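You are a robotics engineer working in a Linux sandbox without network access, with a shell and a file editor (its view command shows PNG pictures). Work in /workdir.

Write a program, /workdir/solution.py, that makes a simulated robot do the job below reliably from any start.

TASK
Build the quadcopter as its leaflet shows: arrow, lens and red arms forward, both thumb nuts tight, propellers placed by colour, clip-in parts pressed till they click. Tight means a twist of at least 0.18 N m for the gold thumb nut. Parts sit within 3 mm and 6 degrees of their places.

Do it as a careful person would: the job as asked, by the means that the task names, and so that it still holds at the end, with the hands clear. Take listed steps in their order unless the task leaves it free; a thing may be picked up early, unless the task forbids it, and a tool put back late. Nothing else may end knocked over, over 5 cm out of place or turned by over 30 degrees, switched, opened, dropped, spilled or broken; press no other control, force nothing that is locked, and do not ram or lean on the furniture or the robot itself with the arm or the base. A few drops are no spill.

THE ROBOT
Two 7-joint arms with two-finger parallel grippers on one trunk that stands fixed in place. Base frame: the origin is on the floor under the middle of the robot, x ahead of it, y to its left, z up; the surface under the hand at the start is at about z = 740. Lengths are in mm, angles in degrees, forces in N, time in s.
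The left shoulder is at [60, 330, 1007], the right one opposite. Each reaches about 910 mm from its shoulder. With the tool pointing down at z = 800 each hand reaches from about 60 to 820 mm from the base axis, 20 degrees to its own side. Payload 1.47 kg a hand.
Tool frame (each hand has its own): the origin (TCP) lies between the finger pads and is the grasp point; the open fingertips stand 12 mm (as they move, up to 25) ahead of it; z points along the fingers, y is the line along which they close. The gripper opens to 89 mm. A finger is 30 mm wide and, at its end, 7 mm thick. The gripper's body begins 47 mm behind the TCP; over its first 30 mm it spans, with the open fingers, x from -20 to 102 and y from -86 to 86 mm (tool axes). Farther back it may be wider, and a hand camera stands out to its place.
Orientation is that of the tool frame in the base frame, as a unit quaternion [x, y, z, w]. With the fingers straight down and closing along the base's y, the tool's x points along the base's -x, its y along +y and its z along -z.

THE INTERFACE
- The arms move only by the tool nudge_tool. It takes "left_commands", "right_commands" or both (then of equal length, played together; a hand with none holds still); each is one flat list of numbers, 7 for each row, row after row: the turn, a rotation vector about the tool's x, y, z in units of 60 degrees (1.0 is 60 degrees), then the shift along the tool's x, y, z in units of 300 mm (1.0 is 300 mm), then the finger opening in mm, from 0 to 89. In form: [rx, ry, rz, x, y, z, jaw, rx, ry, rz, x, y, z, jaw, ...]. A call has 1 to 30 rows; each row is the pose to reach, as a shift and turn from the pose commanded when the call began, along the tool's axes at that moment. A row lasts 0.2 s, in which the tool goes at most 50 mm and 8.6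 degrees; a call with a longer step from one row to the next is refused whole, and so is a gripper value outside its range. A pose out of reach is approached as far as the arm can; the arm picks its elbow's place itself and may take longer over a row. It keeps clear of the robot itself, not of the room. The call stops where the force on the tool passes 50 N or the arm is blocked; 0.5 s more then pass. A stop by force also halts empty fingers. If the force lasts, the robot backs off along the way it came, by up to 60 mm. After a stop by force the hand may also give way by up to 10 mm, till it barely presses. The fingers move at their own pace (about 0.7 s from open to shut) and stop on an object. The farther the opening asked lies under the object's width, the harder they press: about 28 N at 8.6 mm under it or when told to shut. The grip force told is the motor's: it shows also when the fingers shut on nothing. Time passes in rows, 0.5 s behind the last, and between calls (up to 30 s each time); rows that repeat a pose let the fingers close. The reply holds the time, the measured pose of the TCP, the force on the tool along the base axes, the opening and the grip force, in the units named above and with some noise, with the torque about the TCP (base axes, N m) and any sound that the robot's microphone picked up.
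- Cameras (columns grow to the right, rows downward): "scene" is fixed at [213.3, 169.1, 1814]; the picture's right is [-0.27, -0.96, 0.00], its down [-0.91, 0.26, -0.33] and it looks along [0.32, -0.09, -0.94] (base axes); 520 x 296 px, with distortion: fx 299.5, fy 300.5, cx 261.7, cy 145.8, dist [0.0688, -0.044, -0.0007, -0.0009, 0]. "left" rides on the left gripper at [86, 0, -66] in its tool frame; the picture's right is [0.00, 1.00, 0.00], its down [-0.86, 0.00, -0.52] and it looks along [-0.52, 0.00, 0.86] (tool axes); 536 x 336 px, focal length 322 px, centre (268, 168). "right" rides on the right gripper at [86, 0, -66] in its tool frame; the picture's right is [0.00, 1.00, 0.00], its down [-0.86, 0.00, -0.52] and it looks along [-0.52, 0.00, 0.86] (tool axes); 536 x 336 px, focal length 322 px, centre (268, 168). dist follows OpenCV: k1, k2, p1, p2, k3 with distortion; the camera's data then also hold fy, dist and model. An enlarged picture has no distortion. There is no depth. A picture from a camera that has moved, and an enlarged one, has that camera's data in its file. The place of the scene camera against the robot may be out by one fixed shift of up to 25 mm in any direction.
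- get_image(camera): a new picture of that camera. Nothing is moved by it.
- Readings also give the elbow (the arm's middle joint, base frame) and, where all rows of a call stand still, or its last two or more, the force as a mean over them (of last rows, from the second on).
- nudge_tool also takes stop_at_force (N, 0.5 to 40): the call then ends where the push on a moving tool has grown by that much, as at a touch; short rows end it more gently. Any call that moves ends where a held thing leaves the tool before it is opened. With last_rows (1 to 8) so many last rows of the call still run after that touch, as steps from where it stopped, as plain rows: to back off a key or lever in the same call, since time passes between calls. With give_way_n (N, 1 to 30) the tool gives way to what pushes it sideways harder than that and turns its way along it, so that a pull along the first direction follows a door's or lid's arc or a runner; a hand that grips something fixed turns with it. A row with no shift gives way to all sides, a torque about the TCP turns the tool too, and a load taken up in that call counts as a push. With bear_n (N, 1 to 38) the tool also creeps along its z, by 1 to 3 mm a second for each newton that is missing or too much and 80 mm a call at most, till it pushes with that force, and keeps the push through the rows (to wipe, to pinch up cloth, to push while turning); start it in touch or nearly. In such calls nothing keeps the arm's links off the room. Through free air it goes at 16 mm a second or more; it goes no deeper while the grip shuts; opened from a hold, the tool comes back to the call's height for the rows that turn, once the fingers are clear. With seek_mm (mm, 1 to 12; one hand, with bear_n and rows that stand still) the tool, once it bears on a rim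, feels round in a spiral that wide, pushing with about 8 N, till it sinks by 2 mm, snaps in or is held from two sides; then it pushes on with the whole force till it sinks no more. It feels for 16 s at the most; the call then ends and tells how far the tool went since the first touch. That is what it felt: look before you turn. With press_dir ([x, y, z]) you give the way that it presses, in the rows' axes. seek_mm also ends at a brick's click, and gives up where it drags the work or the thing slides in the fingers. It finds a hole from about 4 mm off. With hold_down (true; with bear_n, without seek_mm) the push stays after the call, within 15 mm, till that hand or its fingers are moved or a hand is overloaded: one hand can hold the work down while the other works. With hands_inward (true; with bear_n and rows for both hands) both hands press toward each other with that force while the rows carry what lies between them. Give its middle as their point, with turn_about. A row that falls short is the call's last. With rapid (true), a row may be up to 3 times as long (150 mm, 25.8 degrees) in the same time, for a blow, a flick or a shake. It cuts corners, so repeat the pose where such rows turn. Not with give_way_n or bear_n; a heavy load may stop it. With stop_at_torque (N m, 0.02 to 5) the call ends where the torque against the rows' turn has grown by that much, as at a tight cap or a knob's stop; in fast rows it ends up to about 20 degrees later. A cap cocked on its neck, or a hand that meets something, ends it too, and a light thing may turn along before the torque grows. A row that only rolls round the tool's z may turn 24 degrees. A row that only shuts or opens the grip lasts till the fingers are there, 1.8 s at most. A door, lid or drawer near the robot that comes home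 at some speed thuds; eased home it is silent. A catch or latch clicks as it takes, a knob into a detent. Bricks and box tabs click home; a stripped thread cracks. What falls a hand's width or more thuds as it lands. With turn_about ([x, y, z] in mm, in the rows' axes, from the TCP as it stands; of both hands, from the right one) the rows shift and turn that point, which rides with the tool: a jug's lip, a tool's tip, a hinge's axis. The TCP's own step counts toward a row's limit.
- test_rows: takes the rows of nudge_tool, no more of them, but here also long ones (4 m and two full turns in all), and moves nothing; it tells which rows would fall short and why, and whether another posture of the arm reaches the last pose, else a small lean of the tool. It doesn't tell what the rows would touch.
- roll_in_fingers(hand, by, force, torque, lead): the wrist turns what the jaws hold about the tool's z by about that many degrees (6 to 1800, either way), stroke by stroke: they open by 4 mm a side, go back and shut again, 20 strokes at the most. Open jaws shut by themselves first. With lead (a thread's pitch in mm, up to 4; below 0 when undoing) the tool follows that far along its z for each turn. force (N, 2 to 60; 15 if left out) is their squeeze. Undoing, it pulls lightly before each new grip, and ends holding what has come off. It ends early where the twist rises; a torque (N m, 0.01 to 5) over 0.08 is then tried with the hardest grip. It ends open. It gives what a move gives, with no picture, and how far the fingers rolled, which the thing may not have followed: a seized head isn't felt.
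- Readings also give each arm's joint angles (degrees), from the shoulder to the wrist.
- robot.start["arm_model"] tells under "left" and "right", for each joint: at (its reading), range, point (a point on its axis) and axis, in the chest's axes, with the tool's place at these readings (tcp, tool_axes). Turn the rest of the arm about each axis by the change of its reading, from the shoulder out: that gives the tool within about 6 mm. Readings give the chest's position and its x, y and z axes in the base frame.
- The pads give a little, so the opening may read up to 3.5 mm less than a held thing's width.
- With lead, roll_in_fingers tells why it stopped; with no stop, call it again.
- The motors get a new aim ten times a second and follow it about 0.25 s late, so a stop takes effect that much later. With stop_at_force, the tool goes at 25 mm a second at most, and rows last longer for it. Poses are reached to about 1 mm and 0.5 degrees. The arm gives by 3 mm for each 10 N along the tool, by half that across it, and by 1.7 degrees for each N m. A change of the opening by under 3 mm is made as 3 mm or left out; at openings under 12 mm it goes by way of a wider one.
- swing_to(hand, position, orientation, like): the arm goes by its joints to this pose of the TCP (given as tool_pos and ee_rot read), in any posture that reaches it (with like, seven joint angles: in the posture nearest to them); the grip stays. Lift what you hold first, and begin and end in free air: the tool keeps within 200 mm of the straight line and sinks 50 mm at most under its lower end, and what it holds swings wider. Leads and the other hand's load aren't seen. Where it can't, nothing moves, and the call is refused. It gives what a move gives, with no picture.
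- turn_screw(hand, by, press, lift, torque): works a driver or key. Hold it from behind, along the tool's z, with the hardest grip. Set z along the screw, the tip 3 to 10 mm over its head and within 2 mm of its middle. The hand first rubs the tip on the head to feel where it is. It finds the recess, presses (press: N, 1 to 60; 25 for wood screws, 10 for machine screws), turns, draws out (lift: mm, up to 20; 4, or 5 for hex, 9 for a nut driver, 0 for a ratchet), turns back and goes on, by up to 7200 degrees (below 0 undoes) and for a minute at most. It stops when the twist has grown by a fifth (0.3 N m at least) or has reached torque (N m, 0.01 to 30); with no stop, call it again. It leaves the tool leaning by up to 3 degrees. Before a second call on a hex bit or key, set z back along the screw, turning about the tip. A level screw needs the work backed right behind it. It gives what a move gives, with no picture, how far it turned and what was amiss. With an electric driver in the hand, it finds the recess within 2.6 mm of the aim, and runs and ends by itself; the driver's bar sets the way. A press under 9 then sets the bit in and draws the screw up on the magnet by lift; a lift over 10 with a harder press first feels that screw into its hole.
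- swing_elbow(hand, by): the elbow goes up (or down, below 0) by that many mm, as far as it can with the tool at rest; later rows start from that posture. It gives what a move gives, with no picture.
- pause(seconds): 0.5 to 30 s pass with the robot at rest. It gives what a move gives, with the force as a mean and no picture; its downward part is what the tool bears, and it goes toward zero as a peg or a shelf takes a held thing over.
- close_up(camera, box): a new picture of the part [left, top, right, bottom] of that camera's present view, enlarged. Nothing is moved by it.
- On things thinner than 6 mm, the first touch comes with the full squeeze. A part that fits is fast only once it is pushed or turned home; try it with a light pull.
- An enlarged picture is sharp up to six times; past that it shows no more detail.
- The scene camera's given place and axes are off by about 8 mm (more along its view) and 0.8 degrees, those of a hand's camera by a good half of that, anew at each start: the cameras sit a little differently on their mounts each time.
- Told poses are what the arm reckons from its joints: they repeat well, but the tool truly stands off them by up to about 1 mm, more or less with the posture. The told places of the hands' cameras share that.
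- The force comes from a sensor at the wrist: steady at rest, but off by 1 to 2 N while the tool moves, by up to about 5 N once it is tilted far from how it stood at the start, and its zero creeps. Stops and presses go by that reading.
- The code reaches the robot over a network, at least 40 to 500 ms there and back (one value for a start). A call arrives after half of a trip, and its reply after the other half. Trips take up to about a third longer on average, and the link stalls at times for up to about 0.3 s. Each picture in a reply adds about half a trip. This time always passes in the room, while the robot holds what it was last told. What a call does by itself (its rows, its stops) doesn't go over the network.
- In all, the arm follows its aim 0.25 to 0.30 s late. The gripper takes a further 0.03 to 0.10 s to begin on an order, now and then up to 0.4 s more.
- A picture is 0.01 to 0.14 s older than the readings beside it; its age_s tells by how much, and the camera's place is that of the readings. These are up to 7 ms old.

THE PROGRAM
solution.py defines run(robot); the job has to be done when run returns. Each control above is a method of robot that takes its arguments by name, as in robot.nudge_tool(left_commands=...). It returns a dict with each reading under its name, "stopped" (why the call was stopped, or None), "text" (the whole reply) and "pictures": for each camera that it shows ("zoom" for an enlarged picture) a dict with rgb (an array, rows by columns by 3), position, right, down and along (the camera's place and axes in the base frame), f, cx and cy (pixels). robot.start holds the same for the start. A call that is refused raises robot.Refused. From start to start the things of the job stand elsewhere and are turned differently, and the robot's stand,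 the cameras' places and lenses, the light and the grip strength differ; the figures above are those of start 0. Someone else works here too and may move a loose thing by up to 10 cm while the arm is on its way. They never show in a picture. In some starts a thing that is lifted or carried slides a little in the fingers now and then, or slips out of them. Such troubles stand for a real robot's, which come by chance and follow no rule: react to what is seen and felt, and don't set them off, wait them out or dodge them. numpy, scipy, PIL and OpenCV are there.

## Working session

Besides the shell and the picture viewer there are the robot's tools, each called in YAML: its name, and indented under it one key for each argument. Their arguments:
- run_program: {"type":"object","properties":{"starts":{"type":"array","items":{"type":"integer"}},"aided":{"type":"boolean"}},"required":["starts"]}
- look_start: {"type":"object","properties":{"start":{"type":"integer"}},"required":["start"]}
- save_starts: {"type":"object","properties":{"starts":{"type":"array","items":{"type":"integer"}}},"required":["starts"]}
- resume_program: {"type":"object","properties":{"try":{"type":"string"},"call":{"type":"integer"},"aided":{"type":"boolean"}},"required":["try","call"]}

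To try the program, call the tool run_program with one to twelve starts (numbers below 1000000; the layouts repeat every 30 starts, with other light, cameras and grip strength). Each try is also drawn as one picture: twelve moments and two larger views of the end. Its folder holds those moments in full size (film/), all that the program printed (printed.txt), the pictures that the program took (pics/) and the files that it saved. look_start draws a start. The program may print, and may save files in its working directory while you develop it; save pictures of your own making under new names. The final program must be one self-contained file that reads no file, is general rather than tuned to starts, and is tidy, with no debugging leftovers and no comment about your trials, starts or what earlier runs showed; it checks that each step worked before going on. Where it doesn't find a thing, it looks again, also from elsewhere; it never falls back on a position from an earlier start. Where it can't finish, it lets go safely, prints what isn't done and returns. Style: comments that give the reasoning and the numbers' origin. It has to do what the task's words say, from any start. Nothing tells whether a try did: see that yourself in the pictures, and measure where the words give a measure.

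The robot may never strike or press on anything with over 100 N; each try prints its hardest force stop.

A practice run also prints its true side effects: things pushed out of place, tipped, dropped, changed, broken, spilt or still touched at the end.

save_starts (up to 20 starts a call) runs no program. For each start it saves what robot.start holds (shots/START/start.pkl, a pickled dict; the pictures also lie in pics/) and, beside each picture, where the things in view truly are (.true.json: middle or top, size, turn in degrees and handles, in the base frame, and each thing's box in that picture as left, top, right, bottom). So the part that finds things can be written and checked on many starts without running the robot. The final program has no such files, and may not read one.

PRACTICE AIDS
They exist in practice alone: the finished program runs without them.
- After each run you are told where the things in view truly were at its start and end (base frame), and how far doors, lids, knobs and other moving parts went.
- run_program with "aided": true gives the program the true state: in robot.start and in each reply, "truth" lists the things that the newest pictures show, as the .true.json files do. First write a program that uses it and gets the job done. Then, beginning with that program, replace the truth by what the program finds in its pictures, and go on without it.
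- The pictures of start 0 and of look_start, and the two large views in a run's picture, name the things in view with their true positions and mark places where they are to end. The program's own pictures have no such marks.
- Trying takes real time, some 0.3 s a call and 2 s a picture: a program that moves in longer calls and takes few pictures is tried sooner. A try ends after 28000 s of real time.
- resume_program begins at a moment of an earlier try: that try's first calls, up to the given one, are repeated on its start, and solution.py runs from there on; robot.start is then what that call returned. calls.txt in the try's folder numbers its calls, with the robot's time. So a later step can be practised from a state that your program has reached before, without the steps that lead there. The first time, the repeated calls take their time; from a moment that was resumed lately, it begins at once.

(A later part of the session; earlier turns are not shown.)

run_program:
  starts: [237,238,239,240,241,242,243,244,245,246,247,248]
  aided: false

```text
start 237: the program ran to its end; ended at 1218 s after 617 calls; force stops 0; side effects: none; picture: runs/039_start237/film.png
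truly, at the start (base frame, mm): quadcopter hub plate middle [675.0, -20.0, 764.0], turned -90.0 degrees; red motor arm middle [511.0, 234.0, 779.0], turned 94.0 degrees; red motor arm middle [616.0, 270.0, 779.0], turned 94.0 degrees; white motor arm middle [560.0, 266.0, 779.0], turned 94.0 degrees; white motor arm middle [672.0, 274.0, 779.0], turned 94.0 degrees; top plate middle [672.0, 108.0, 747.0], turned 92.0 degrees; orange push-on propeller middle [491.0, -265.0, 755.0], turned -85.0 degrees; green push-on propeller middle [622.0, -231.0, 755.0], turned 12.0 degrees; orange push-on propeller middle [664.0, -233.0, 755.0], turned 16.0 degrees; green push-on propeller middle [576.0, -385.0, 755.0], turned -164.0 degrees; flight controller middle [668.0, -120.0, 748.0], turned -3.0 degrees; gold thumb nut middle [717.0, -257.0, 759.0], turned -3.0 degrees; gold thumb nut middle [878.0, -447.0, 751.0], turned 120.0 degrees; clip-in battery middle [815.0, -88.0, 753.0], turned 178.0 degrees; nose camera middle [910.0, -338.0, 755.0], turned 30.0 degrees; gps mast middle [700.0, -364.0, 770.0], turned -49.0 degrees
truly, at the end (base frame, mm): quadcopter hub plate middle [420.0, -19.0, 764.0], turned 0.0 degrees; red motor arm middle [490.0, 48.0, 771.0], turned 45.0 degrees; red motor arm middle [351.0, 48.0, 771.0], turned 134.0 degrees; white motor arm middle [351.0, -91.0, 771.0], turned -134.0 degrees; white motor arm middle [489.0, -92.0, 771.0], turned -46.0 degrees; top plate middle [420.0, -21.0, 780.0], turned 0.0 degrees; orange push-on propeller middle [527.0, 84.0, 799.0], turned -136.0 degrees; green push-on propeller middle [525.0, -129.0, 799.0], turned 133.0 degrees; orange push-on propeller middle [316.0, -129.0, 799.0], turned 46.0 degrees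; green push-on propeller middle [315.0, 86.0, 799.0], turned -45.0 degrees; gold thumb nut middle [420.0, 34.0, 787.0], turned 0.0 degrees; gold thumb nut middle [420.0, -78.0, 787.0], turned -39.0 degrees; clip-in battery middle [420.0, -21.0, 790.0], turned 180.0 degrees; nose camera middle [420.0, 73.0, 766.0], turned 0.0 degrees; gps mast middle [420.0, -109.0, 794.0], turned 28.0 degrees; blue speed controller middle [547.0, -700.0, 748.0], turned -6.0 degrees
The quadcopter is built.

start 238: the program ran to its end; ended at 1195 s after 587 calls; force stops 0; side effects: none; picture: runs/039_start238/film.png
truly, at the start (base frame, mm): quadcopter hub plate middle [484.0, -53.0, 764.0], turned 108.0 degrees; red motor arm middle [540.0, 233.0, 772.0], turned 21.0 degrees; red motor arm middle [671.0, 265.0, 779.0], turned 95.0 degrees; white motor arm middle [583.0, 76.0, 766.0], turned 10.0 degrees; white motor arm middle [727.0, 269.0, 779.0], turned 95.0 degrees; top plate middle [887.0, 286.0, 757.0], turned 119.0 degrees; orange push-on propeller middle [548.0, -358.0, 755.0], turned 158.0 degrees; green push-on propeller middle [607.0, -375.0, 761.0], turned 0.0 degrees; orange push-on propeller middle [657.0, -375.0, 761.0], turned 0.0 degrees; green push-on propeller middle [574.0, -223.0, 747.0], turned -99.0 degrees; flight controller middle [609.0, -562.0, 748.0], turned -170.0 degrees; gold thumb nut middle [713.0, -218.0, 751.0], turned -127.0 degrees; gold thumb nut middle [712.0, -435.0, 759.0], turned 90.0 degrees; clip-in battery middle [682.0, -80.0, 753.0], turned -49.0 degrees; nose camera middle [835.0, -414.0, 755.0], turned -85.0 degrees; gps mast middle [784.0, -549.0, 762.0], turned 94.0 degrees
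truly, at the end (base frame, mm): quadcopter hub plate middle [340.0, -5.0, 764.0], turned -180.0 degrees; red motor arm middle [410.0, -70.0, 771.0], turned -44.0 degrees; red motor arm middle [272.0, -73.0, 771.0], turned -134.0 degrees; white motor arm middle [409.0, 67.0, 771.0], turned 45.0 degrees; white motor arm middle [271.0, 66.0, 771.0], turned 135.0 degrees; top plate middle [340.0, -2.0, 780.0], turned 1.0 degrees; orange push-on propeller middle [446.0, 104.0, 799.0], turned 45.0 degrees; green push-on propeller middle [234.0, 102.0, 799.0], turned 136.0 degrees; orange push-on propeller middle [236.0, -111.0, 799.0], turned -133.0 degrees; green push-on propeller middle [448.0, -106.0, 799.0], turned -44.0 degrees; gold thumb nut middle [340.0, 53.0, 787.0], turned -86.0 degrees; gold thumb nut middle [341.0, -59.0, 787.0], turned 107.0 degrees; clip-in battery middle [340.0, -2.0, 789.0], turned 0.0 degrees; nose camera middle [341.0, -98.0, 766.0], turned 180.0 degrees; gps mast middle [340.0, 84.0, 794.0], turned 26.0 degrees; ball bearing middle [527.0, 520.0, 761.0], turned 90.0 degrees
Trouble: the flight controller no longer lies as it did.
The quadcopter is built.

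start 239: the program ran to its end; ended at 1326 s after 667 calls; force stops 0; side effects: none; picture: runs/039_start239/film.png
truly, at the start (base frame, mm): quadcopter hub plate middle [601.0, 60.0, 764.0], turned 170.0 degrees; red motor arm middle [369.0, 268.0, 766.0], turned 61.0 degrees; red motor arm middle [654.0, 288.0, 779.0], turned 92.0 degrees; white motor arm middle [598.0, 285.0, 779.0], turned 92.0 degrees; white motor arm middle [710.0, 290.0, 779.0], turned 92.0 degrees; top plate middle [832.0, 356.0, 759.0], turned -114.0 degrees; orange push-on propeller middle [507.0, -325.0, 761.0], turned 0.0 degrees; green push-on propeller middle [596.0, -183.0, 750.0], turned -180.0 degrees; orange push-on propeller middle [657.0, -325.0, 761.0], turned 0.0 degrees; green push-on propeller middle [557.0, -325.0, 761.0], turned 0.0 degrees; flight controller middle [818.0, -273.0, 754.0], turned -7.0 degrees; gold thumb nut middle [744.0, -329.0, 759.0], turned 136.0 degrees; gold thumb nut middle [712.0, -385.0, 759.0], turned 90.0 degrees; clip-in battery middle [527.0, -162.0, 753.0], turned 14.0 degrees; nose camera middle [664.0, -98.0, 755.0], turned -44.0 degrees; gps mast middle [844.0, -472.0, 762.0], turned 57.0 degrees
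truly, at the end (base frame, mm): quadcopter hub plate middle [423.0, 40.0, 764.0], turned -164.0 degrees; red motor arm middle [375.0, -43.0, 771.0], turned -118.0 degrees; red motor arm middle [508.0, -6.0, 771.0], turned -29.0 degrees; white motor arm middle [471.0, 127.0, 771.0], turned 60.0 degrees; white motor arm middle [337.0, 91.0, 771.0], turned 150.0 degrees; top plate middle [422.0, 42.0, 780.0], turned -164.0 degrees; orange push-on propeller middle [351.0, -89.0, 799.0], turned -119.0 degrees; green push-on propeller middle [292.0, 117.0, 799.0], turned 150.0 degrees; orange push-on propeller middle [497.0, 172.0, 799.0], turned -120.0 degrees; green push-on propeller middle [554.0, -31.0, 799.0], turned -29.0 degrees; gold thumb nut middle [407.0, 96.0, 787.0], turned -138.0 degrees; gold thumb nut middle [437.0, -12.0, 787.0], turned 131.0 degrees; clip-in battery middle [422.0, 42.0, 789.0], turned 16.0 degrees; nose camera middle [448.0, -50.0, 766.0], turned -164.0 degrees; gps mast middle [399.0, 126.0, 794.0], turned 38.0 degrees; ball bearing middle [527.0, 570.0, 761.0], turned 90.0 degrees
The quadcopter is built.

start 240: the program ran to its end; ended at 1283 s after 620 calls; force stops 0; side effects: none; picture: runs/039_start240/film.png
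truly, at the start (base frame, mm): quadcopter hub plate middle [592.0, 53.0, 764.0], turned 106.0 degrees; red motor arm middle [417.0, 415.0, 771.0], turned 73.0 degrees; red motor arm middle [570.0, 424.0, 779.0], turned 90.0 degrees; white motor arm middle [511.0, 453.0, 779.0], turned 101.0 degrees; white motor arm middle [626.0, 424.0, 779.0], turned 90.0 degrees; top plate middle [759.0, 428.0, 761.0], turned 69.0 degrees; orange push-on propeller middle [508.0, -224.0, 756.0], turned 172.0 degrees; green push-on propeller middle [615.0, -264.0, 761.0], turned -8.0 degrees; orange push-on propeller middle [665.0, -271.0, 761.0], turned -8.0 degrees; green push-on propeller middle [566.0, -258.0, 761.0], turned -8.0 degrees; flight controller middle [408.0, -247.0, 748.0], turned 96.0 degrees; gold thumb nut middle [722.0, -263.0, 759.0], turned 96.0 degrees; gold thumb nut middle [751.0, -425.0, 751.0], turned 124.0 degrees; clip-in battery middle [830.0, -233.0, 760.0], turned -92.0 degrees; nose camera middle [748.0, -17.0, 755.0], turned -136.0 degrees; gps mast middle [581.0, -90.0, 762.0], turned 146.0 degrees
truly, at the end (base frame, mm): quadcopter hub plate middle [340.0, -3.0, 764.0], turned -180.0 degrees; red motor arm middle [410.0, -69.0, 771.0], turned -44.0 degrees; red motor arm middle [272.0, -71.0, 771.0], turned -134.0 degrees; white motor arm middle [409.0, 68.0, 771.0], turned 45.0 degrees; white motor arm middle [271.0, 68.0, 771.0], turned 134.0 degrees; top plate middle [340.0, -1.0, 780.0], turned 0.0 degrees; orange push-on propeller middle [235.0, -108.0, 799.0], turned -134.0 degrees; green push-on propeller middle [235.0, 105.0, 799.0], turned -44.0 degrees; orange push-on propeller middle [446.0, 104.0, 799.0], turned 44.0 degrees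; green push-on propeller middle [448.0, -105.0, 799.0], turned -45.0 degrees; gold thumb nut middle [340.0, -57.0, 787.0], turned 70.0 degrees; gold thumb nut middle [340.0, 55.0, 787.0], turned 175.0 degrees; clip-in battery middle [340.0, -1.0, 789.0], turned 0.0 degrees; nose camera middle [341.0, -96.0, 766.0], turned -180.0 degrees; gps mast middle [340.0, 86.0, 794.0], turned -43.0 degrees; spares box right front ear middle [386.0, -734.0, 741.0], turned to -0.0 degrees (shut 90.0, open 0.0)
truly, parts that move: spares box right front ear turns from 90 (shut) to 0 (open) degrees: -0 at the start, -0 to -0 on the way, -0 at the end
Trouble: the red arm slipped out of the fingers.
Trouble: the fingers didn't close on the nose camera as they should.
The quadcopter is built.

start 241: the program ran to its end; ended at 1186 s after 695 calls; force stops 0; side effects: none; picture: runs/039_start241/film.png
truly, at the start (base frame, mm): quadcopter hub plate middle [576.0, -80.0, 764.0], turned -178.0 degrees; red motor arm middle [444.0, 153.0, 779.0], turned 106.0 degrees; red motor arm middle [552.0, 183.0, 779.0], turned 106.0 degrees; white motor arm middle [498.0, 168.0, 779.0], turned 106.0 degrees; white motor arm middle [606.0, 198.0, 779.0], turned 106.0 degrees; top plate middle [682.0, 319.0, 754.0], turned -88.0 degrees; orange push-on propeller middle [507.0, -375.0, 761.0], turned 0.0 degrees; green push-on propeller middle [607.0, -375.0, 761.0], turned 0.0 degrees; orange push-on propeller middle [686.0, -266.0, 747.0], turned -95.0 degrees; green push-on propeller middle [554.0, -331.0, 757.0], turned -180.0 degrees; flight controller middle [407.0, -44.0, 748.0], turned -32.0 degrees; gold thumb nut middle [712.0, -377.0, 759.0],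 turned 90.0 degrees; gold thumb nut middle [712.0, -435.0, 759.0], turned 90.0 degrees; clip-in battery middle [913.0, -321.0, 753.0], turned 35.0 degrees; nose camera middle [331.0, -325.0, 755.0], turned -61.0 degrees; gps mast middle [857.0, -472.0, 762.0], turned -167.0 degrees
truly, at the end (base frame, mm): quadcopter hub plate middle [361.0, -64.0, 764.0], turned 166.0 degrees; red motor arm middle [277.0, -112.0, 771.0], turned -149.0 degrees; red motor arm middle [411.0, -146.0, 771.0], turned -59.0 degrees; white motor arm middle [446.0, -11.0, 771.0], turned 31.0 degrees; white motor arm middle [312.0, 23.0, 771.0], turned 120.0 degrees; top plate middle [362.0, -61.0, 780.0], turned 166.0 degrees; orange push-on propeller middle [507.0, -375.0, 761.0], turned 0.0 degrees; green push-on propeller middle [607.0, -375.0, 761.0], turned 0.0 degrees; orange push-on propeller middle [686.0, -266.0, 747.0], turned -95.0 degrees; green push-on propeller middle [554.0, -331.0, 757.0], turned -180.0 degrees; gold thumb nut middle [347.0, -116.0, 787.0], turned 106.0 degrees; gold thumb nut middle [375.0, -7.0, 793.0], turned 168.0 degrees; clip-in battery middle [913.0, -321.0, 753.0], turned 35.0 degrees; nose camera middle [331.0, -325.0, 755.0], turned -61.0 degrees; gps mast middle [857.0, -472.0, 762.0], turned -167.0 degrees; ball bearing middle [527.0, 520.0, 761.0], turned 90.0 degrees
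Trouble: the left arm found no way.
Trouble: the left arm found no way.
Trouble: the left arm found no way.
Trouble: the left arm found no way.
Trouble: the left arm found no way.
Trouble: the left arm found no way.
Trouble: the left arm found no way.
Trouble: the left arm found no way.
Trouble: the left arm found no way.
Trouble: the left arm found no way.
Trouble: the left arm found no way.
Trouble: the left arm found no way.
Not done: rear thumb nut, battery, GPS mast, nose camera, front right propeller, rear left propeller, front left propeller, rear right propeller.

start 242: the program ran to its end; ended at 1438 s after 750 calls; force stops 0; side effects: none; picture: runs/039_start242/film.png
truly, at the start (base frame, mm): quadcopter hub plate middle [475.0, -99.0, 764.0], turned 176.0 degrees; red motor arm middle [416.0, 162.0, 766.0], turned 99.0 degrees; red motor arm middle [654.0, 271.0, 779.0], turned 88.0 degrees; white motor arm middle [621.0, 314.0, 770.0], turned 93.0 degrees; white motor arm middle [710.0, 269.0, 779.0], turned 88.0 degrees; top plate middle [821.0, 298.0, 763.0], turned 105.0 degrees; orange push-on propeller middle [442.0, -326.0, 748.0], turned -42.0 degrees; green push-on propeller middle [601.0, -238.0, 748.0], turned -173.0 degrees; orange push-on propeller middle [667.0, -355.0, 761.0], turned -2.0 degrees; green push-on propeller middle [567.0, -351.0, 761.0], turned -2.0 degrees; flight controller middle [480.0, -426.0, 753.0], turned 82.0 degrees; gold thumb nut middle [716.0, -331.0, 759.0], turned 22.0 degrees; gold thumb nut middle [714.0, -440.0, 759.0], turned 163.0 degrees; clip-in battery middle [743.0, -247.0, 758.0], turned -51.0 degrees; nose camera middle [769.0, -56.0, 755.0], turned -177.0 degrees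; gps mast middle [732.0, -535.0, 762.0], turned 41.0 degrees
truly, at the end (base frame, mm): quadcopter hub plate middle [376.0, -63.0, 764.0], turned 179.0 degrees; red motor arm middle [306.0, -129.0, 771.0], turned -136.0 degrees; red motor arm middle [444.0, -130.0, 771.0], turned -45.0 degrees; white motor arm middle [446.0, 8.0, 771.0], turned 44.0 degrees; white motor arm middle [307.0, 10.0, 771.0], turned 134.0 degrees; top plate middle [376.0, -60.0, 780.0], turned -1.0 degrees; orange push-on propeller middle [269.0, -165.0, 799.0], turned -136.0 degrees; green push-on propeller middle [480.0, -167.0, 799.0], turned 135.0 degrees; orange push-on propeller middle [483.0, 44.0, 799.0], turned 44.0 degrees; green push-on propeller middle [271.0, 47.0, 799.0], turned 135.0 degrees; gold thumb nut middle [375.0, -116.0, 787.0], turned 25.0 degrees; gold thumb nut middle [376.0, -4.0, 787.0], turned 162.0 degrees; clip-in battery middle [376.0, -60.0, 789.0], turned -1.0 degrees; nose camera middle [374.0, -155.0, 766.0], turned 179.0 degrees; gps mast middle [377.0, 27.0, 794.0], turned 43.0 degrees; ball bearing middle [577.0, 520.0, 761.0], turned 90.0 degrees
The quadcopter is built.

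start 243: the program ran to its end; ended at 1234 s after 627 calls; force stops 0; side effects: none; picture: runs/039_start243/film.png
truly, at the start (base frame, mm): quadcopter hub plate middle [622.0, 68.0, 764.0], turned -20.0 degrees; red motor arm middle [484.0, 324.0, 766.0], turned 97.0 degrees; red motor arm middle [686.0, 400.0, 779.0], turned 95.0 degrees; white motor arm middle [600.0, 224.0, 766.0], turned 2.0 degrees; white motor arm middle [741.0, 405.0, 779.0], turned 95.0 degrees; top plate middle [849.0, 452.0, 763.0], turned 20.0 degrees; orange push-on propeller middle [427.0, -184.0, 747.0], turned 44.0 degrees; green push-on propeller middle [607.0, -225.0, 761.0], turned 0.0 degrees; orange push-on propeller middle [657.0, -225.0, 761.0], turned 0.0 degrees; green push-on propeller middle [557.0, -225.0, 761.0], turned 0.0 degrees; flight controller middle [760.0, -397.0, 748.0], turned -77.0 degrees; gold thumb nut middle [721.0, -222.0, 759.0], turned 147.0 degrees; gold thumb nut middle [712.0, -285.0, 759.0], turned 90.0 degrees; clip-in battery middle [489.0, -281.0, 761.0], turned -100.0 degrees; nose camera middle [739.0, -106.0, 754.0], turned -34.0 degrees; gps mast middle [894.0, -214.0, 762.0], turned 70.0 degrees
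truly, at the end (base frame, mm): quadcopter hub plate middle [400.0, 41.0, 764.0], turned -1.0 degrees; red motor arm middle [470.0, 106.0, 771.0], turned 44.0 degrees; red motor arm middle [332.0, 110.0, 771.0], turned 133.0 degrees; white motor arm middle [329.0, -29.0, 771.0], turned -136.0 degrees; white motor arm middle [467.0, -32.0, 771.0], turned -47.0 degrees; top plate middle [399.0, 38.0, 780.0], turned -1.0 degrees; orange push-on propeller middle [507.0, 142.0, 799.0], turned -136.0 degrees; green push-on propeller middle [296.0, 148.0, 799.0], turned -45.0 degrees; orange push-on propeller middle [291.0, -65.0, 799.0], turned 44.0 degrees; green push-on propeller middle [503.0, -70.0, 799.0], turned -47.0 degrees; gold thumb nut middle [398.0, -17.0, 787.0], turned -157.0 degrees; gold thumb nut middle [401.0, 95.0, 787.0], turned 41.0 degrees; clip-in battery middle [399.0, 38.0, 789.0], turned 0.0 degrees; nose camera middle [402.0, 134.0, 766.0], turned -1.0 degrees; gps mast middle [398.0, -48.0, 794.0], turned -75.0 degrees; blue speed controller middle [497.0, -600.0, 748.0], turned -6.0 degrees
Trouble: the battery slipped out of the fingers.
The quadcopter is built.

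start 244: the program ran to its end; ended at 1791 s after 892 calls; force stops 0; side effects: none; picture: runs/039_start244/film.png
truly, at the start (base frame, mm): quadcopter hub plate middle [650.0, 13.0, 764.0], turned -176.0 degrees; red motor arm middle [389.0, 340.0, 771.0], turned 6.0 degrees; red motor arm middle [584.0, 317.0, 779.0], turned 79.0 degrees; white motor arm middle [530.0, 328.0, 779.0], turned 79.0 degrees; white motor arm middle [639.0, 306.0, 779.0], turned 79.0 degrees; top plate middle [488.0, 104.0, 747.0], turned 78.0 degrees; orange push-on propeller middle [417.0, -355.0, 747.0], turned -150.0 degrees; green push-on propeller middle [645.0, -360.0, 761.0], turned -1.0 degrees; orange push-on propeller middle [695.0, -361.0, 761.0], turned -1.0 degrees; green push-on propeller middle [595.0, -359.0, 761.0], turned -1.0 degrees; flight controller middle [526.0, -22.0, 748.0], turned 112.0 degrees; gold thumb nut middle [745.0, -273.0, 759.0], turned -47.0 degrees; gold thumb nut middle [775.0, -448.0, 759.0], turned 18.0 degrees; clip-in battery middle [870.0, -339.0, 758.0], turned -163.0 degrees; nose camera middle [719.0, -129.0, 755.0], turned -4.0 degrees; gps mast middle [618.0, -177.0, 762.0], turned -50.0 degrees
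truly, at the end (base frame, mm): quadcopter hub plate middle [329.0, -104.0, 764.0], turned 178.0 degrees; red motor arm middle [260.0, -170.0, 771.0], turned -135.0 degrees; red motor arm middle [397.0, -172.0, 771.0], turned -45.0 degrees; white motor arm middle [400.0, -34.0, 771.0], turned 44.0 degrees; white motor arm middle [262.0, -30.0, 771.0], turned 134.0 degrees; top plate middle [330.0, -101.0, 780.0], turned -2.0 degrees; orange push-on propeller middle [223.0, -207.0, 799.0], turned 44.0 degrees; green push-on propeller middle [226.0, 7.0, 799.0], turned 135.0 degrees; orange push-on propeller middle [437.0, 2.0, 799.0], turned 44.0 degrees; green push-on propeller middle [434.0, -209.0, 799.0], turned 134.0 degrees; flight controller middle [330.0, -102.0, 759.0], turned 178.0 degrees; gold thumb nut middle [328.0, -158.0, 787.0], turned -24.0 degrees; gold thumb nut middle [331.0, -46.0, 787.0], turned 147.0 degrees; clip-in battery middle [330.0, -101.0, 789.0], turned -2.0 degrees; nose camera middle [327.0, -197.0, 766.0], turned 179.0 degrees; gps mast middle [332.0, -15.0, 794.0], turned -46.0 degrees
truly, parts that move: spares box right front ear turns from 90 (shut) to 0 (open) degrees: -0 at the start, -0 to -0 on the way, -0 at the end
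Trouble: the hub plate no longer lies as it did.
Trouble: the hub plate no longer lies as it did.
Trouble: the hub plate no longer lies as it did.
Trouble: the fingers didn't close on the thumb nut as they should.
Trouble: the hub plate no longer lies as it did.
Trouble: the hub plate no longer lies as it did.
The quadcopter is built.

start 245: the program ran to its end; ended at 1667 s after 737 calls; force stops 0; side effects: none; picture: runs/039_start245/film.png
truly, at the start (base frame, mm): quadcopter hub plate middle [559.0, 141.0, 764.0], turned 1.0 degrees; red motor arm middle [352.0, 244.0, 766.0], turned 105.0 degrees; red motor arm middle [671.0, 425.0, 779.0], turned 81.0 degrees; white motor arm middle [615.0, 434.0, 779.0], turned 81.0 degrees; white motor arm middle [709.0, 349.0, 776.0], turned -97.0 degrees; top plate middle [893.0, 432.0, 757.0], turned -53.0 degrees; orange push-on propeller middle [423.0, -123.0, 747.0], turned -24.0 degrees; green push-on propeller middle [623.0, -255.0, 761.0], turned -8.0 degrees; orange push-on propeller middle [673.0, -262.0, 761.0], turned -8.0 degrees; green push-on propeller middle [561.0, -96.0, 747.0], turned -101.0 degrees; flight controller middle [723.0, 3.0, 748.0], turned 180.0 degrees; gold thumb nut middle [728.0, -234.0, 759.0], turned 175.0 degrees; gold thumb nut middle [719.0, -329.0, 759.0], turned 82.0 degrees; clip-in battery middle [713.0, -111.0, 753.0], turned 89.0 degrees; nose camera middle [702.0, 183.0, 755.0], turned 82.0 degrees; gps mast middle [569.0, -229.0, 770.0], turned 154.0 degrees
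truly, at the end (base frame, mm): quadcopter hub plate middle [354.0, -17.0, 764.0], turned -16.0 degrees; red motor arm middle [439.0, 28.0, 771.0], turned 29.0 degrees; red motor arm middle [307.0, 66.0, 771.0], turned 119.0 degrees; white motor arm middle [269.0, -67.0, 771.0], turned -150.0 degrees; white motor arm middle [401.0, -105.0, 771.0], turned -60.0 degrees; top plate middle [353.0, -19.0, 780.0], turned 164.0 degrees; orange push-on propeller middle [485.0, 53.0, 799.0], turned 29.0 degrees; green push-on propeller middle [282.0, 112.0, 799.0], turned -60.0 degrees; orange push-on propeller middle [223.0, -93.0, 799.0], turned 30.0 degrees; green push-on propeller middle [427.0, -150.0, 799.0], turned -61.0 degrees; gold thumb nut middle [338.0, -73.0, 787.0], turned 158.0 degrees; gold thumb nut middle [369.0, 35.0, 787.0], turned 52.0 degrees; clip-in battery middle [353.0, -19.0, 790.0], turned 163.0 degrees; nose camera middle [380.0, 72.0, 766.0], turned -16.0 degrees; gps mast middle [330.0, -103.0, 794.0], turned 126.0 degrees; blue speed controller middle [497.0, -600.0, 748.0], turned -6.0 degrees
Trouble: the thumb nut no longer lies as it did.
The quadcopter is built.

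start 246: the program ran to its end; ended at 1230 s after 573 calls; force stops 0; side effects: none; picture: runs/039_start246/film.png
truly, at the start (base frame, mm): quadcopter hub plate middle [575.0, -48.0, 764.0], turned -165.0 degrees; red motor arm middle [421.0, 181.0, 779.0], turned 97.0 degrees; red motor arm middle [533.0, 195.0, 779.0], turned 97.0 degrees; white motor arm middle [574.0, 328.0, 770.0], turned 85.0 degrees; white motor arm middle [582.0, 174.0, 774.0], turned -83.0 degrees; top plate middle [695.0, 300.0, 757.0], turned -169.0 degrees; orange push-on propeller middle [471.0, -339.0, 749.0], turned -132.0 degrees; green push-on propeller middle [603.0, -202.0, 747.0], turned -100.0 degrees; orange push-on propeller middle [657.0, -325.0, 761.0], turned 0.0 degrees; green push-on propeller middle [557.0, -325.0, 761.0], turned 0.0 degrees; flight controller middle [344.0, -83.0, 748.0], turned 99.0 degrees; gold thumb nut middle [742.0, -250.0, 759.0], turned 35.0 degrees; gold thumb nut middle [712.0, -385.0, 759.0], turned 90.0 degrees; clip-in battery middle [704.0, -461.0, 753.0], turned -96.0 degrees; nose camera middle [730.0, -142.0, 755.0], turned -127.0 degrees; gps mast middle [908.0, -265.0, 762.0], turned 81.0 degrees
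truly, at the end (base frame, mm): quadcopter hub plate middle [440.0, -65.0, 764.0], turned -163.0 degrees; red motor arm middle [393.0, -149.0, 771.0], turned -118.0 degrees; red motor arm middle [526.0, -109.0, 771.0], turned -28.0 degrees; white motor arm middle [353.0, -16.0, 771.0], turned 151.0 degrees; white motor arm middle [487.0, 23.0, 771.0], turned 61.0 degrees; top plate middle [440.0, -63.0, 780.0], turned -163.0 degrees; orange push-on propeller middle [512.0, 68.0, 799.0], turned -119.0 degrees; green push-on propeller middle [571.0, -133.0, 799.0], turned -29.0 degrees; orange push-on propeller middle [368.0, -195.0, 799.0], turned -119.0 degrees; green push-on propeller middle [308.0, 10.0, 799.0], turned -28.0 degrees; gold thumb nut middle [423.0, -9.0, 787.0], turned 61.0 degrees; gold thumb nut middle [456.0, -116.0, 787.0], turned 39.0 degrees; clip-in battery middle [440.0, -63.0, 789.0], turned 17.0 degrees; nose camera middle [467.0, -154.0, 766.0], turned -163.0 degrees; gps mast middle [414.0, 21.0, 794.0], turned -97.0 degrees; ball bearing middle [527.0, 570.0, 761.0], turned 90.0 degrees
Trouble: the thumb nut no longer lies as it did.
The quadcopter is built.

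start 247: the program ran to its end; ended at 1551 s after 767 calls; force stops 0; side effects: none; picture: runs/039_start247/film.png
truly, at the start (base frame, mm): quadcopter hub plate middle [537.0, -11.0, 764.0], turned 88.0 degrees; red motor arm middle [458.0, 187.0, 766.0], turned -105.0 degrees; red motor arm middle [682.0, 338.0, 779.0], turned 93.0 degrees; white motor arm middle [626.0, 335.0, 779.0], turned 93.0 degrees; white motor arm middle [738.0, 341.0, 779.0], turned 93.0 degrees; top plate middle [904.0, 347.0, 757.0], turned -73.0 degrees; orange push-on propeller middle [460.0, -167.0, 749.0], turned 87.0 degrees; green push-on propeller middle [607.0, -275.0, 761.0], turned 0.0 degrees; orange push-on propeller middle [657.0, -275.0, 761.0], turned 0.0 degrees; green push-on propeller middle [578.0, -139.0, 747.0], turned 83.0 degrees; flight controller middle [894.0, -315.0, 748.0], turned 97.0 degrees; gold thumb nut middle [712.0, -277.0, 759.0], turned 90.0 degrees; gold thumb nut middle [712.0, -335.0, 759.0], turned 90.0 degrees; clip-in battery middle [717.0, -189.0, 761.0], turned 63.0 degrees; nose camera middle [745.0, 52.0, 755.0], turned -108.0 degrees; gps mast middle [787.0, -436.0, 762.0], turned -1.0 degrees
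truly, at the end (base frame, mm): quadcopter hub plate middle [354.0, 17.0, 764.0], turned 164.0 degrees; red motor arm middle [269.0, -28.0, 771.0], turned -151.0 degrees; red motor arm middle [402.0, -67.0, 771.0], turned -61.0 degrees; white motor arm middle [441.0, 66.0, 771.0], turned 29.0 degrees; white motor arm middle [308.0, 104.0, 771.0], turned 119.0 degrees; top plate middle [355.0, 19.0, 780.0], turned 164.0 degrees; orange push-on propeller middle [486.0, 92.0, 799.0], turned -148.0 degrees; green push-on propeller middle [282.0, 150.0, 799.0], turned -60.0 degrees; orange push-on propeller middle [224.0, -53.0, 799.0], turned 29.0 degrees; green push-on propeller middle [428.0, -112.0, 799.0], turned 118.0 degrees; flight controller middle [355.0, 19.0, 759.0], turned 164.0 degrees; gold thumb nut middle [371.0, 73.0, 787.0], turned 122.0 degrees; gold thumb nut middle [339.0, -35.0, 787.0], turned 64.0 degrees; clip-in battery middle [355.0, 19.0, 790.0], turned 164.0 degrees; nose camera middle [328.0, -72.0, 766.0], turned 164.0 degrees; gps mast middle [379.0, 102.0, 794.0], turned -155.0 degrees
Trouble: the red arm slipped out of the fingers.
Trouble: the GPS mast no longer lies as it did.
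The quadcopter is built.

start 248: the program ran to its end; ended at 1500 s after 695 calls; force stops 0; side effects: none; picture: runs/039_start248/film.png
truly, at the start (base frame, mm): quadcopter hub plate middle [587.0, 9.0, 764.0], turned -101.0 degrees; red motor arm middle [406.0, 169.0, 766.0], turned 67.0 degrees; red motor arm middle [624.0, 280.0, 779.0], turned 90.0 degrees; white motor arm middle [518.0, 378.0, 766.0], turned -176.0 degrees; white motor arm middle [680.0, 280.0, 779.0], turned 90.0 degrees; top plate middle [803.0, 280.0, 763.0], turned 124.0 degrees; orange push-on propeller middle [523.0, -271.0, 756.0], turned 177.0 degrees; green push-on propeller middle [612.0, -337.0, 761.0], turned 0.0 degrees; orange push-on propeller middle [662.0, -337.0, 761.0], turned 0.0 degrees; green push-on propeller middle [562.0, -337.0, 761.0], turned 0.0 degrees; flight controller middle [424.0, -289.0, 748.0], turned 59.0 degrees; gold thumb nut middle [811.0, -296.0, 759.0], turned 22.0 degrees; gold thumb nut middle [791.0, -367.0, 759.0], turned 115.0 degrees; clip-in battery middle [525.0, -483.0, 753.0], turned -124.0 degrees; nose camera middle [611.0, -163.0, 755.0], turned 149.0 degrees; gps mast middle [715.0, -129.0, 762.0], turned -179.0 degrees
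truly, at the end (base frame, mm): quadcopter hub plate middle [337.0, -61.0, 764.0], turned -179.0 degrees; red motor arm middle [269.0, -130.0, 771.0], turned -133.0 degrees; red motor arm middle [408.0, -126.0, 771.0], turned -43.0 degrees; white motor arm middle [406.0, 12.0, 771.0], turned 45.0 degrees; white motor arm middle [268.0, 10.0, 771.0], turned 135.0 degrees; top plate middle [337.0, -59.0, 780.0], turned 1.0 degrees; orange push-on propeller middle [234.0, -168.0, 799.0], turned 46.0 degrees; green push-on propeller middle [231.0, 47.0, 799.0], turned 135.0 degrees; orange push-on propeller middle [443.0, 48.0, 799.0], turned 45.0 degrees; green push-on propeller middle [446.0, -162.0, 799.0], turned 136.0 degrees; flight controller middle [337.0, -59.0, 759.0], turned -179.0 degrees; gold thumb nut middle [336.0, -3.0, 787.0], turned 65.0 degrees; gold thumb nut middle [338.0, -115.0, 787.0], turned 18.0 degrees; clip-in battery middle [337.0, -59.0, 789.0], turned 1.0 degrees; nose camera middle [339.0, -154.0, 766.0], turned -180.0 degrees; gps mast middle [335.0, 28.0, 794.0], turned -13.0 degrees
truly, parts that move: spares box inner wall turns from 90 (shut) to 0 (open) degrees: -0 at the start, -0 to -0 on the way, -0 at the end
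Trouble: the fingers didn't close on the thumb nut as they should.
The quadcopter is built.
```

```bash
cd /workdir; cp solution.py /tmp/solution_039.py; cat tools/ends.py; cat > /tmp/e39.txt <<'EOF'
237|420 -19 0|420 -21|490 48 351 48|351 -91 489 -92|527 84 316 -129|525 -129 315 86|420 34 420 -78|420 73|420 -109
238|340 -5 -180|340 -2|410 -70 272 -73|409 67 271 66|446 104 236 -111|234 102 448 -106|340 53 341 -59|341 -98|340 84
239|423 40 -164|422 42|375 -43 508 -6|471 127 337 91|351 -89 497 172|292 117 554 -31|407 96 437 -12|448 -50|399 126
240|340 -3 -180|340 -1|410 -69 272 -71|409 68 271 68|235 -108 446 104|235 105 448 -105|340 -57 340 55|341 -96|340 86
242|376 -63 179|376 -60|306 -129 444 -130|446 8 307 10|269 -165 483 44|480 -167 271 47|375 -116 376 -4|374 -155|377 27
243|400 41 -1|399 38|470 106 332 110|329 -29 467 -32|507 142 291 -65|296 148 503 -70|398 -17 401 95|402 134|398 -48
244|329 -104 178|330 -101|260 -170 397 -172|400 -34 262 -30|223 -207 437 2|226 7 434 -209|328 -158 331 -46|327 -197|332 -15
245|354 -17 -16|353 -19|439 28 307 66|269 -67 401 -105|485 53 223 -93|282 112 427 -150|338 -73 369 35|380 72|330 -103
246|440 -65 -163|440 -63|393 -149 526 -109|353 -16 487 23|512 68 368 -195|571 -133 308 10|423 -9 456 -116|467 -154|414 21
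247|354 17 164|355 19|269 -28 402 -67|441 66 308 104|486 92 224 -53|282 150 428 -112|371 73 339 -35|328 -72|379 102
248|337 -61 -179|337 -59|269 -130 408 -126|406 12 268 10|234 -168 443 48|231 47 446 -162|336 -3 338 -115|339 -154|335 28
EOF
ls runs/039_start241; cat runs/039_start241/printed.txt | head -30; wc -l runs/039_start241/calls.txt; tail -n 130 runs/039_start241/calls.txt | cut -c1-220
```

```text
import numpy as np,sys
def check(name,yaw,plate,parts):
    """parts: kind -> list of xy; errors vs nominal seats after a best rigid fit of hub-fixed parts"""
    N={'nut':[(0,56),(0,-56)],'cam':[(0,94.95)],'mast':[(0,-87)],'red':[(68.6,68.6),(-68.6,68.6)],'white':[(68.6,-68.6),(-68.6,-68.6)],'or':[(106.07,106.07),(-106.07,-106.07)],'gr':[(-106.07,106.07),(106.07,-106.07)]}
    d=np.array(parts['cam'][0])-parts['mast'][0]; a=(np.arctan2(d[1],d[0])-np.pi/2); y=np.radians(yaw); a=y+((a-y+np.pi)%(2*np.pi)-np.pi)*0.6
    R=np.array([[np.cos(a),-np.sin(a)],[np.sin(a),np.cos(a)]])
    print(name,' '.join('%s %s'%(k,[round(float(min(np.linalg.norm((np.array(p)-plate)@R-n) for n in N[k])),1) for p in v]) for k,v in parts.items()))
for l in open(sys.argv[1]):
    v=l.split('|'); P=lambda s:np.array(s.split(),float).reshape(-1,2)
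    check(v[0],float(v[1]),P(v[2])[0],dict(zip(('red','white','or','gr','nut','cam','mast'),map(P,v[3:]))))
calls.txt
film
film.png
pics
printed.txt
solution.py
Trouble: the left arm found no way.
Trouble: the left arm found no way.
Trouble: the left arm found no way.
Trouble: the left arm found no way.
Trouble: the left arm found no way.
Trouble: the left arm found no way.
Trouble: the left arm found no way.
Trouble: the left arm found no way.
Trouble: the left arm found no way.
Trouble: the left arm found no way.
Trouble: the left arm found no way.
Trouble: the left arm found no way.
Not done: rear thumb nut, battery, GPS mast, nose camera, front right propeller, rear left propeller, front left propeller, rear right propeller.
658 runs/039_start241/calls.txt
529 982.1 s get_image
530 984.7 s swing_to
531 984.9 s close_up
532 987.1 s swing_to
533 987.9 s nudge_tool
534 990.0 s swing_to
535 992.1 s swing_to
536 993.1 s nudge_tool
537 995.7 s swing_to
538 997.5 s swing_to
539 997.7 s get_image
540 1000.6 s swing_to
541 1000.8 s get_image
542 1002.5 s swing_to
543 1002.6 s get_image
544 1005.9 s swing_to
545 1009.1 s swing_to
546 1009.2 s get_image
547 1011.5 s swing_to
548 1011.7 s get_image
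549 1014.7 s swing_to
550 1014.8 s get_image
551 1015.3 s get_image
552 1018.4 s swing_to
553 1018.5 s close_up
554 1021.0 s swing_to
555 1021.2 s close_up
556 1023.7 s swing_to
557 1024.6 s nudge_tool
558 1027.4 s swing_to
559 1030.2 s swing_to
560 1031.3 s nudge_tool
561 1033.9 s swing_to
562 1036.5 s swing_to
563 1036.7 s get_image
564 1039.6 s swing_to
565 1039.8 s get_image
566 1041.6 s swing_to
567 1041.7 s get_image
568 1044.7 s swing_to
569 1047.5 s swing_to
570 1047.7 s get_image
571 1049.6 s swing_to
572 1049.7 s get_image
573 1051.9 s swing_to
574 1052.0 s get_image
575 1052.6 s get_image
576 1054.3 s swing_to
577 1054.5 s close_up
578 1057.2 s swing_to
579 1057.3 s close_up
580 1059.0 s swing_to
581 1059.9 s nudge_tool
582 1062.7 s swing_to
583 1064.7 s swing_to
584 1065.7 s nudge_tool
585 1068.4 s swing_to
586 1071.1 s swing_to
587 1071.2 s get_image
588 1073.5 s swing_to
589 1073.6 s get_image
590 1075.4 s swing_to
591 1075.5 s get_image
592 1078.0 s swing_to
593 1080.8 s swing_to
594 1080.9 s get_image
595 1083.1 s swing_to
596 1083.3 s get_image
597 1086.3 s swing_to
598 1086.4 s get_image
599 1086.9 s get_image
600 1089.7 s swing_to
601 1089.8 s get_image
602 1092.4 s swing_to
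603 1092.6 s close_up
604 1095.5 s swing_to
605 1096.6 s nudge_tool
606 1099.4 s swing_to
607 1102.2 s swing_to
608 1103.2 s nudge_tool
609 1105.9 s swing_to
610 1108.5 s swing_to
611 1108.7 s get_image
612 1111.0 s swing_to
613 1111.1 s get_image
614 1112.7 s swing_to
615 1112.9 s get_image
616 1115.5 s swing_to
617 1118.7 s swing_to
618 1119.0 s get_image
619 1122.1 s swing_to
620 1122.2 s get_image
621 1125.2 s swing_to
622 1125.3 s get_image
623 1125.9 s get_image
624 1128.9 s swing_to
625 1129.0 s close_up
626 1131.6 s swing_to
627 1131.7 s close_up
628 1134.4 s swing_to
629 1135.2 s nudge_tool
630 1138.0 s swing_to
631 1140.9 s swing_to
632 1141.9 s nudge_tool
633 1145.2 s swing_to
634 1147.8 s swing_to
635 1148.0 s get_image
636 1150.9 s swing_to
637 1151.1 s get_image
638 1153.7 s swing_to
639 1153.9 s get_image
640 1156.8 s swing_to
641 1160.3 s swing_to
642 1160.4 s get_image
643 1163.1 s swing_to
644 1163.2 s get_image
645 1166.2 s swing_to
646 1166.4 s get_image
647 1166.9 s get_image
648 1169.5 s swing_to
649 1169.6 s close_up
650 1173.1 s swing_to
651 1173.2 s close_up
652 1175.0 s swing_to
653 1175.9 s nudge_tool
654 1178.2 s swing_to
655 1180.2 s swing_to
656 1181.2 s nudge_tool
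657 1183.2 s swing_to
658 1185.7 s swing_to
```

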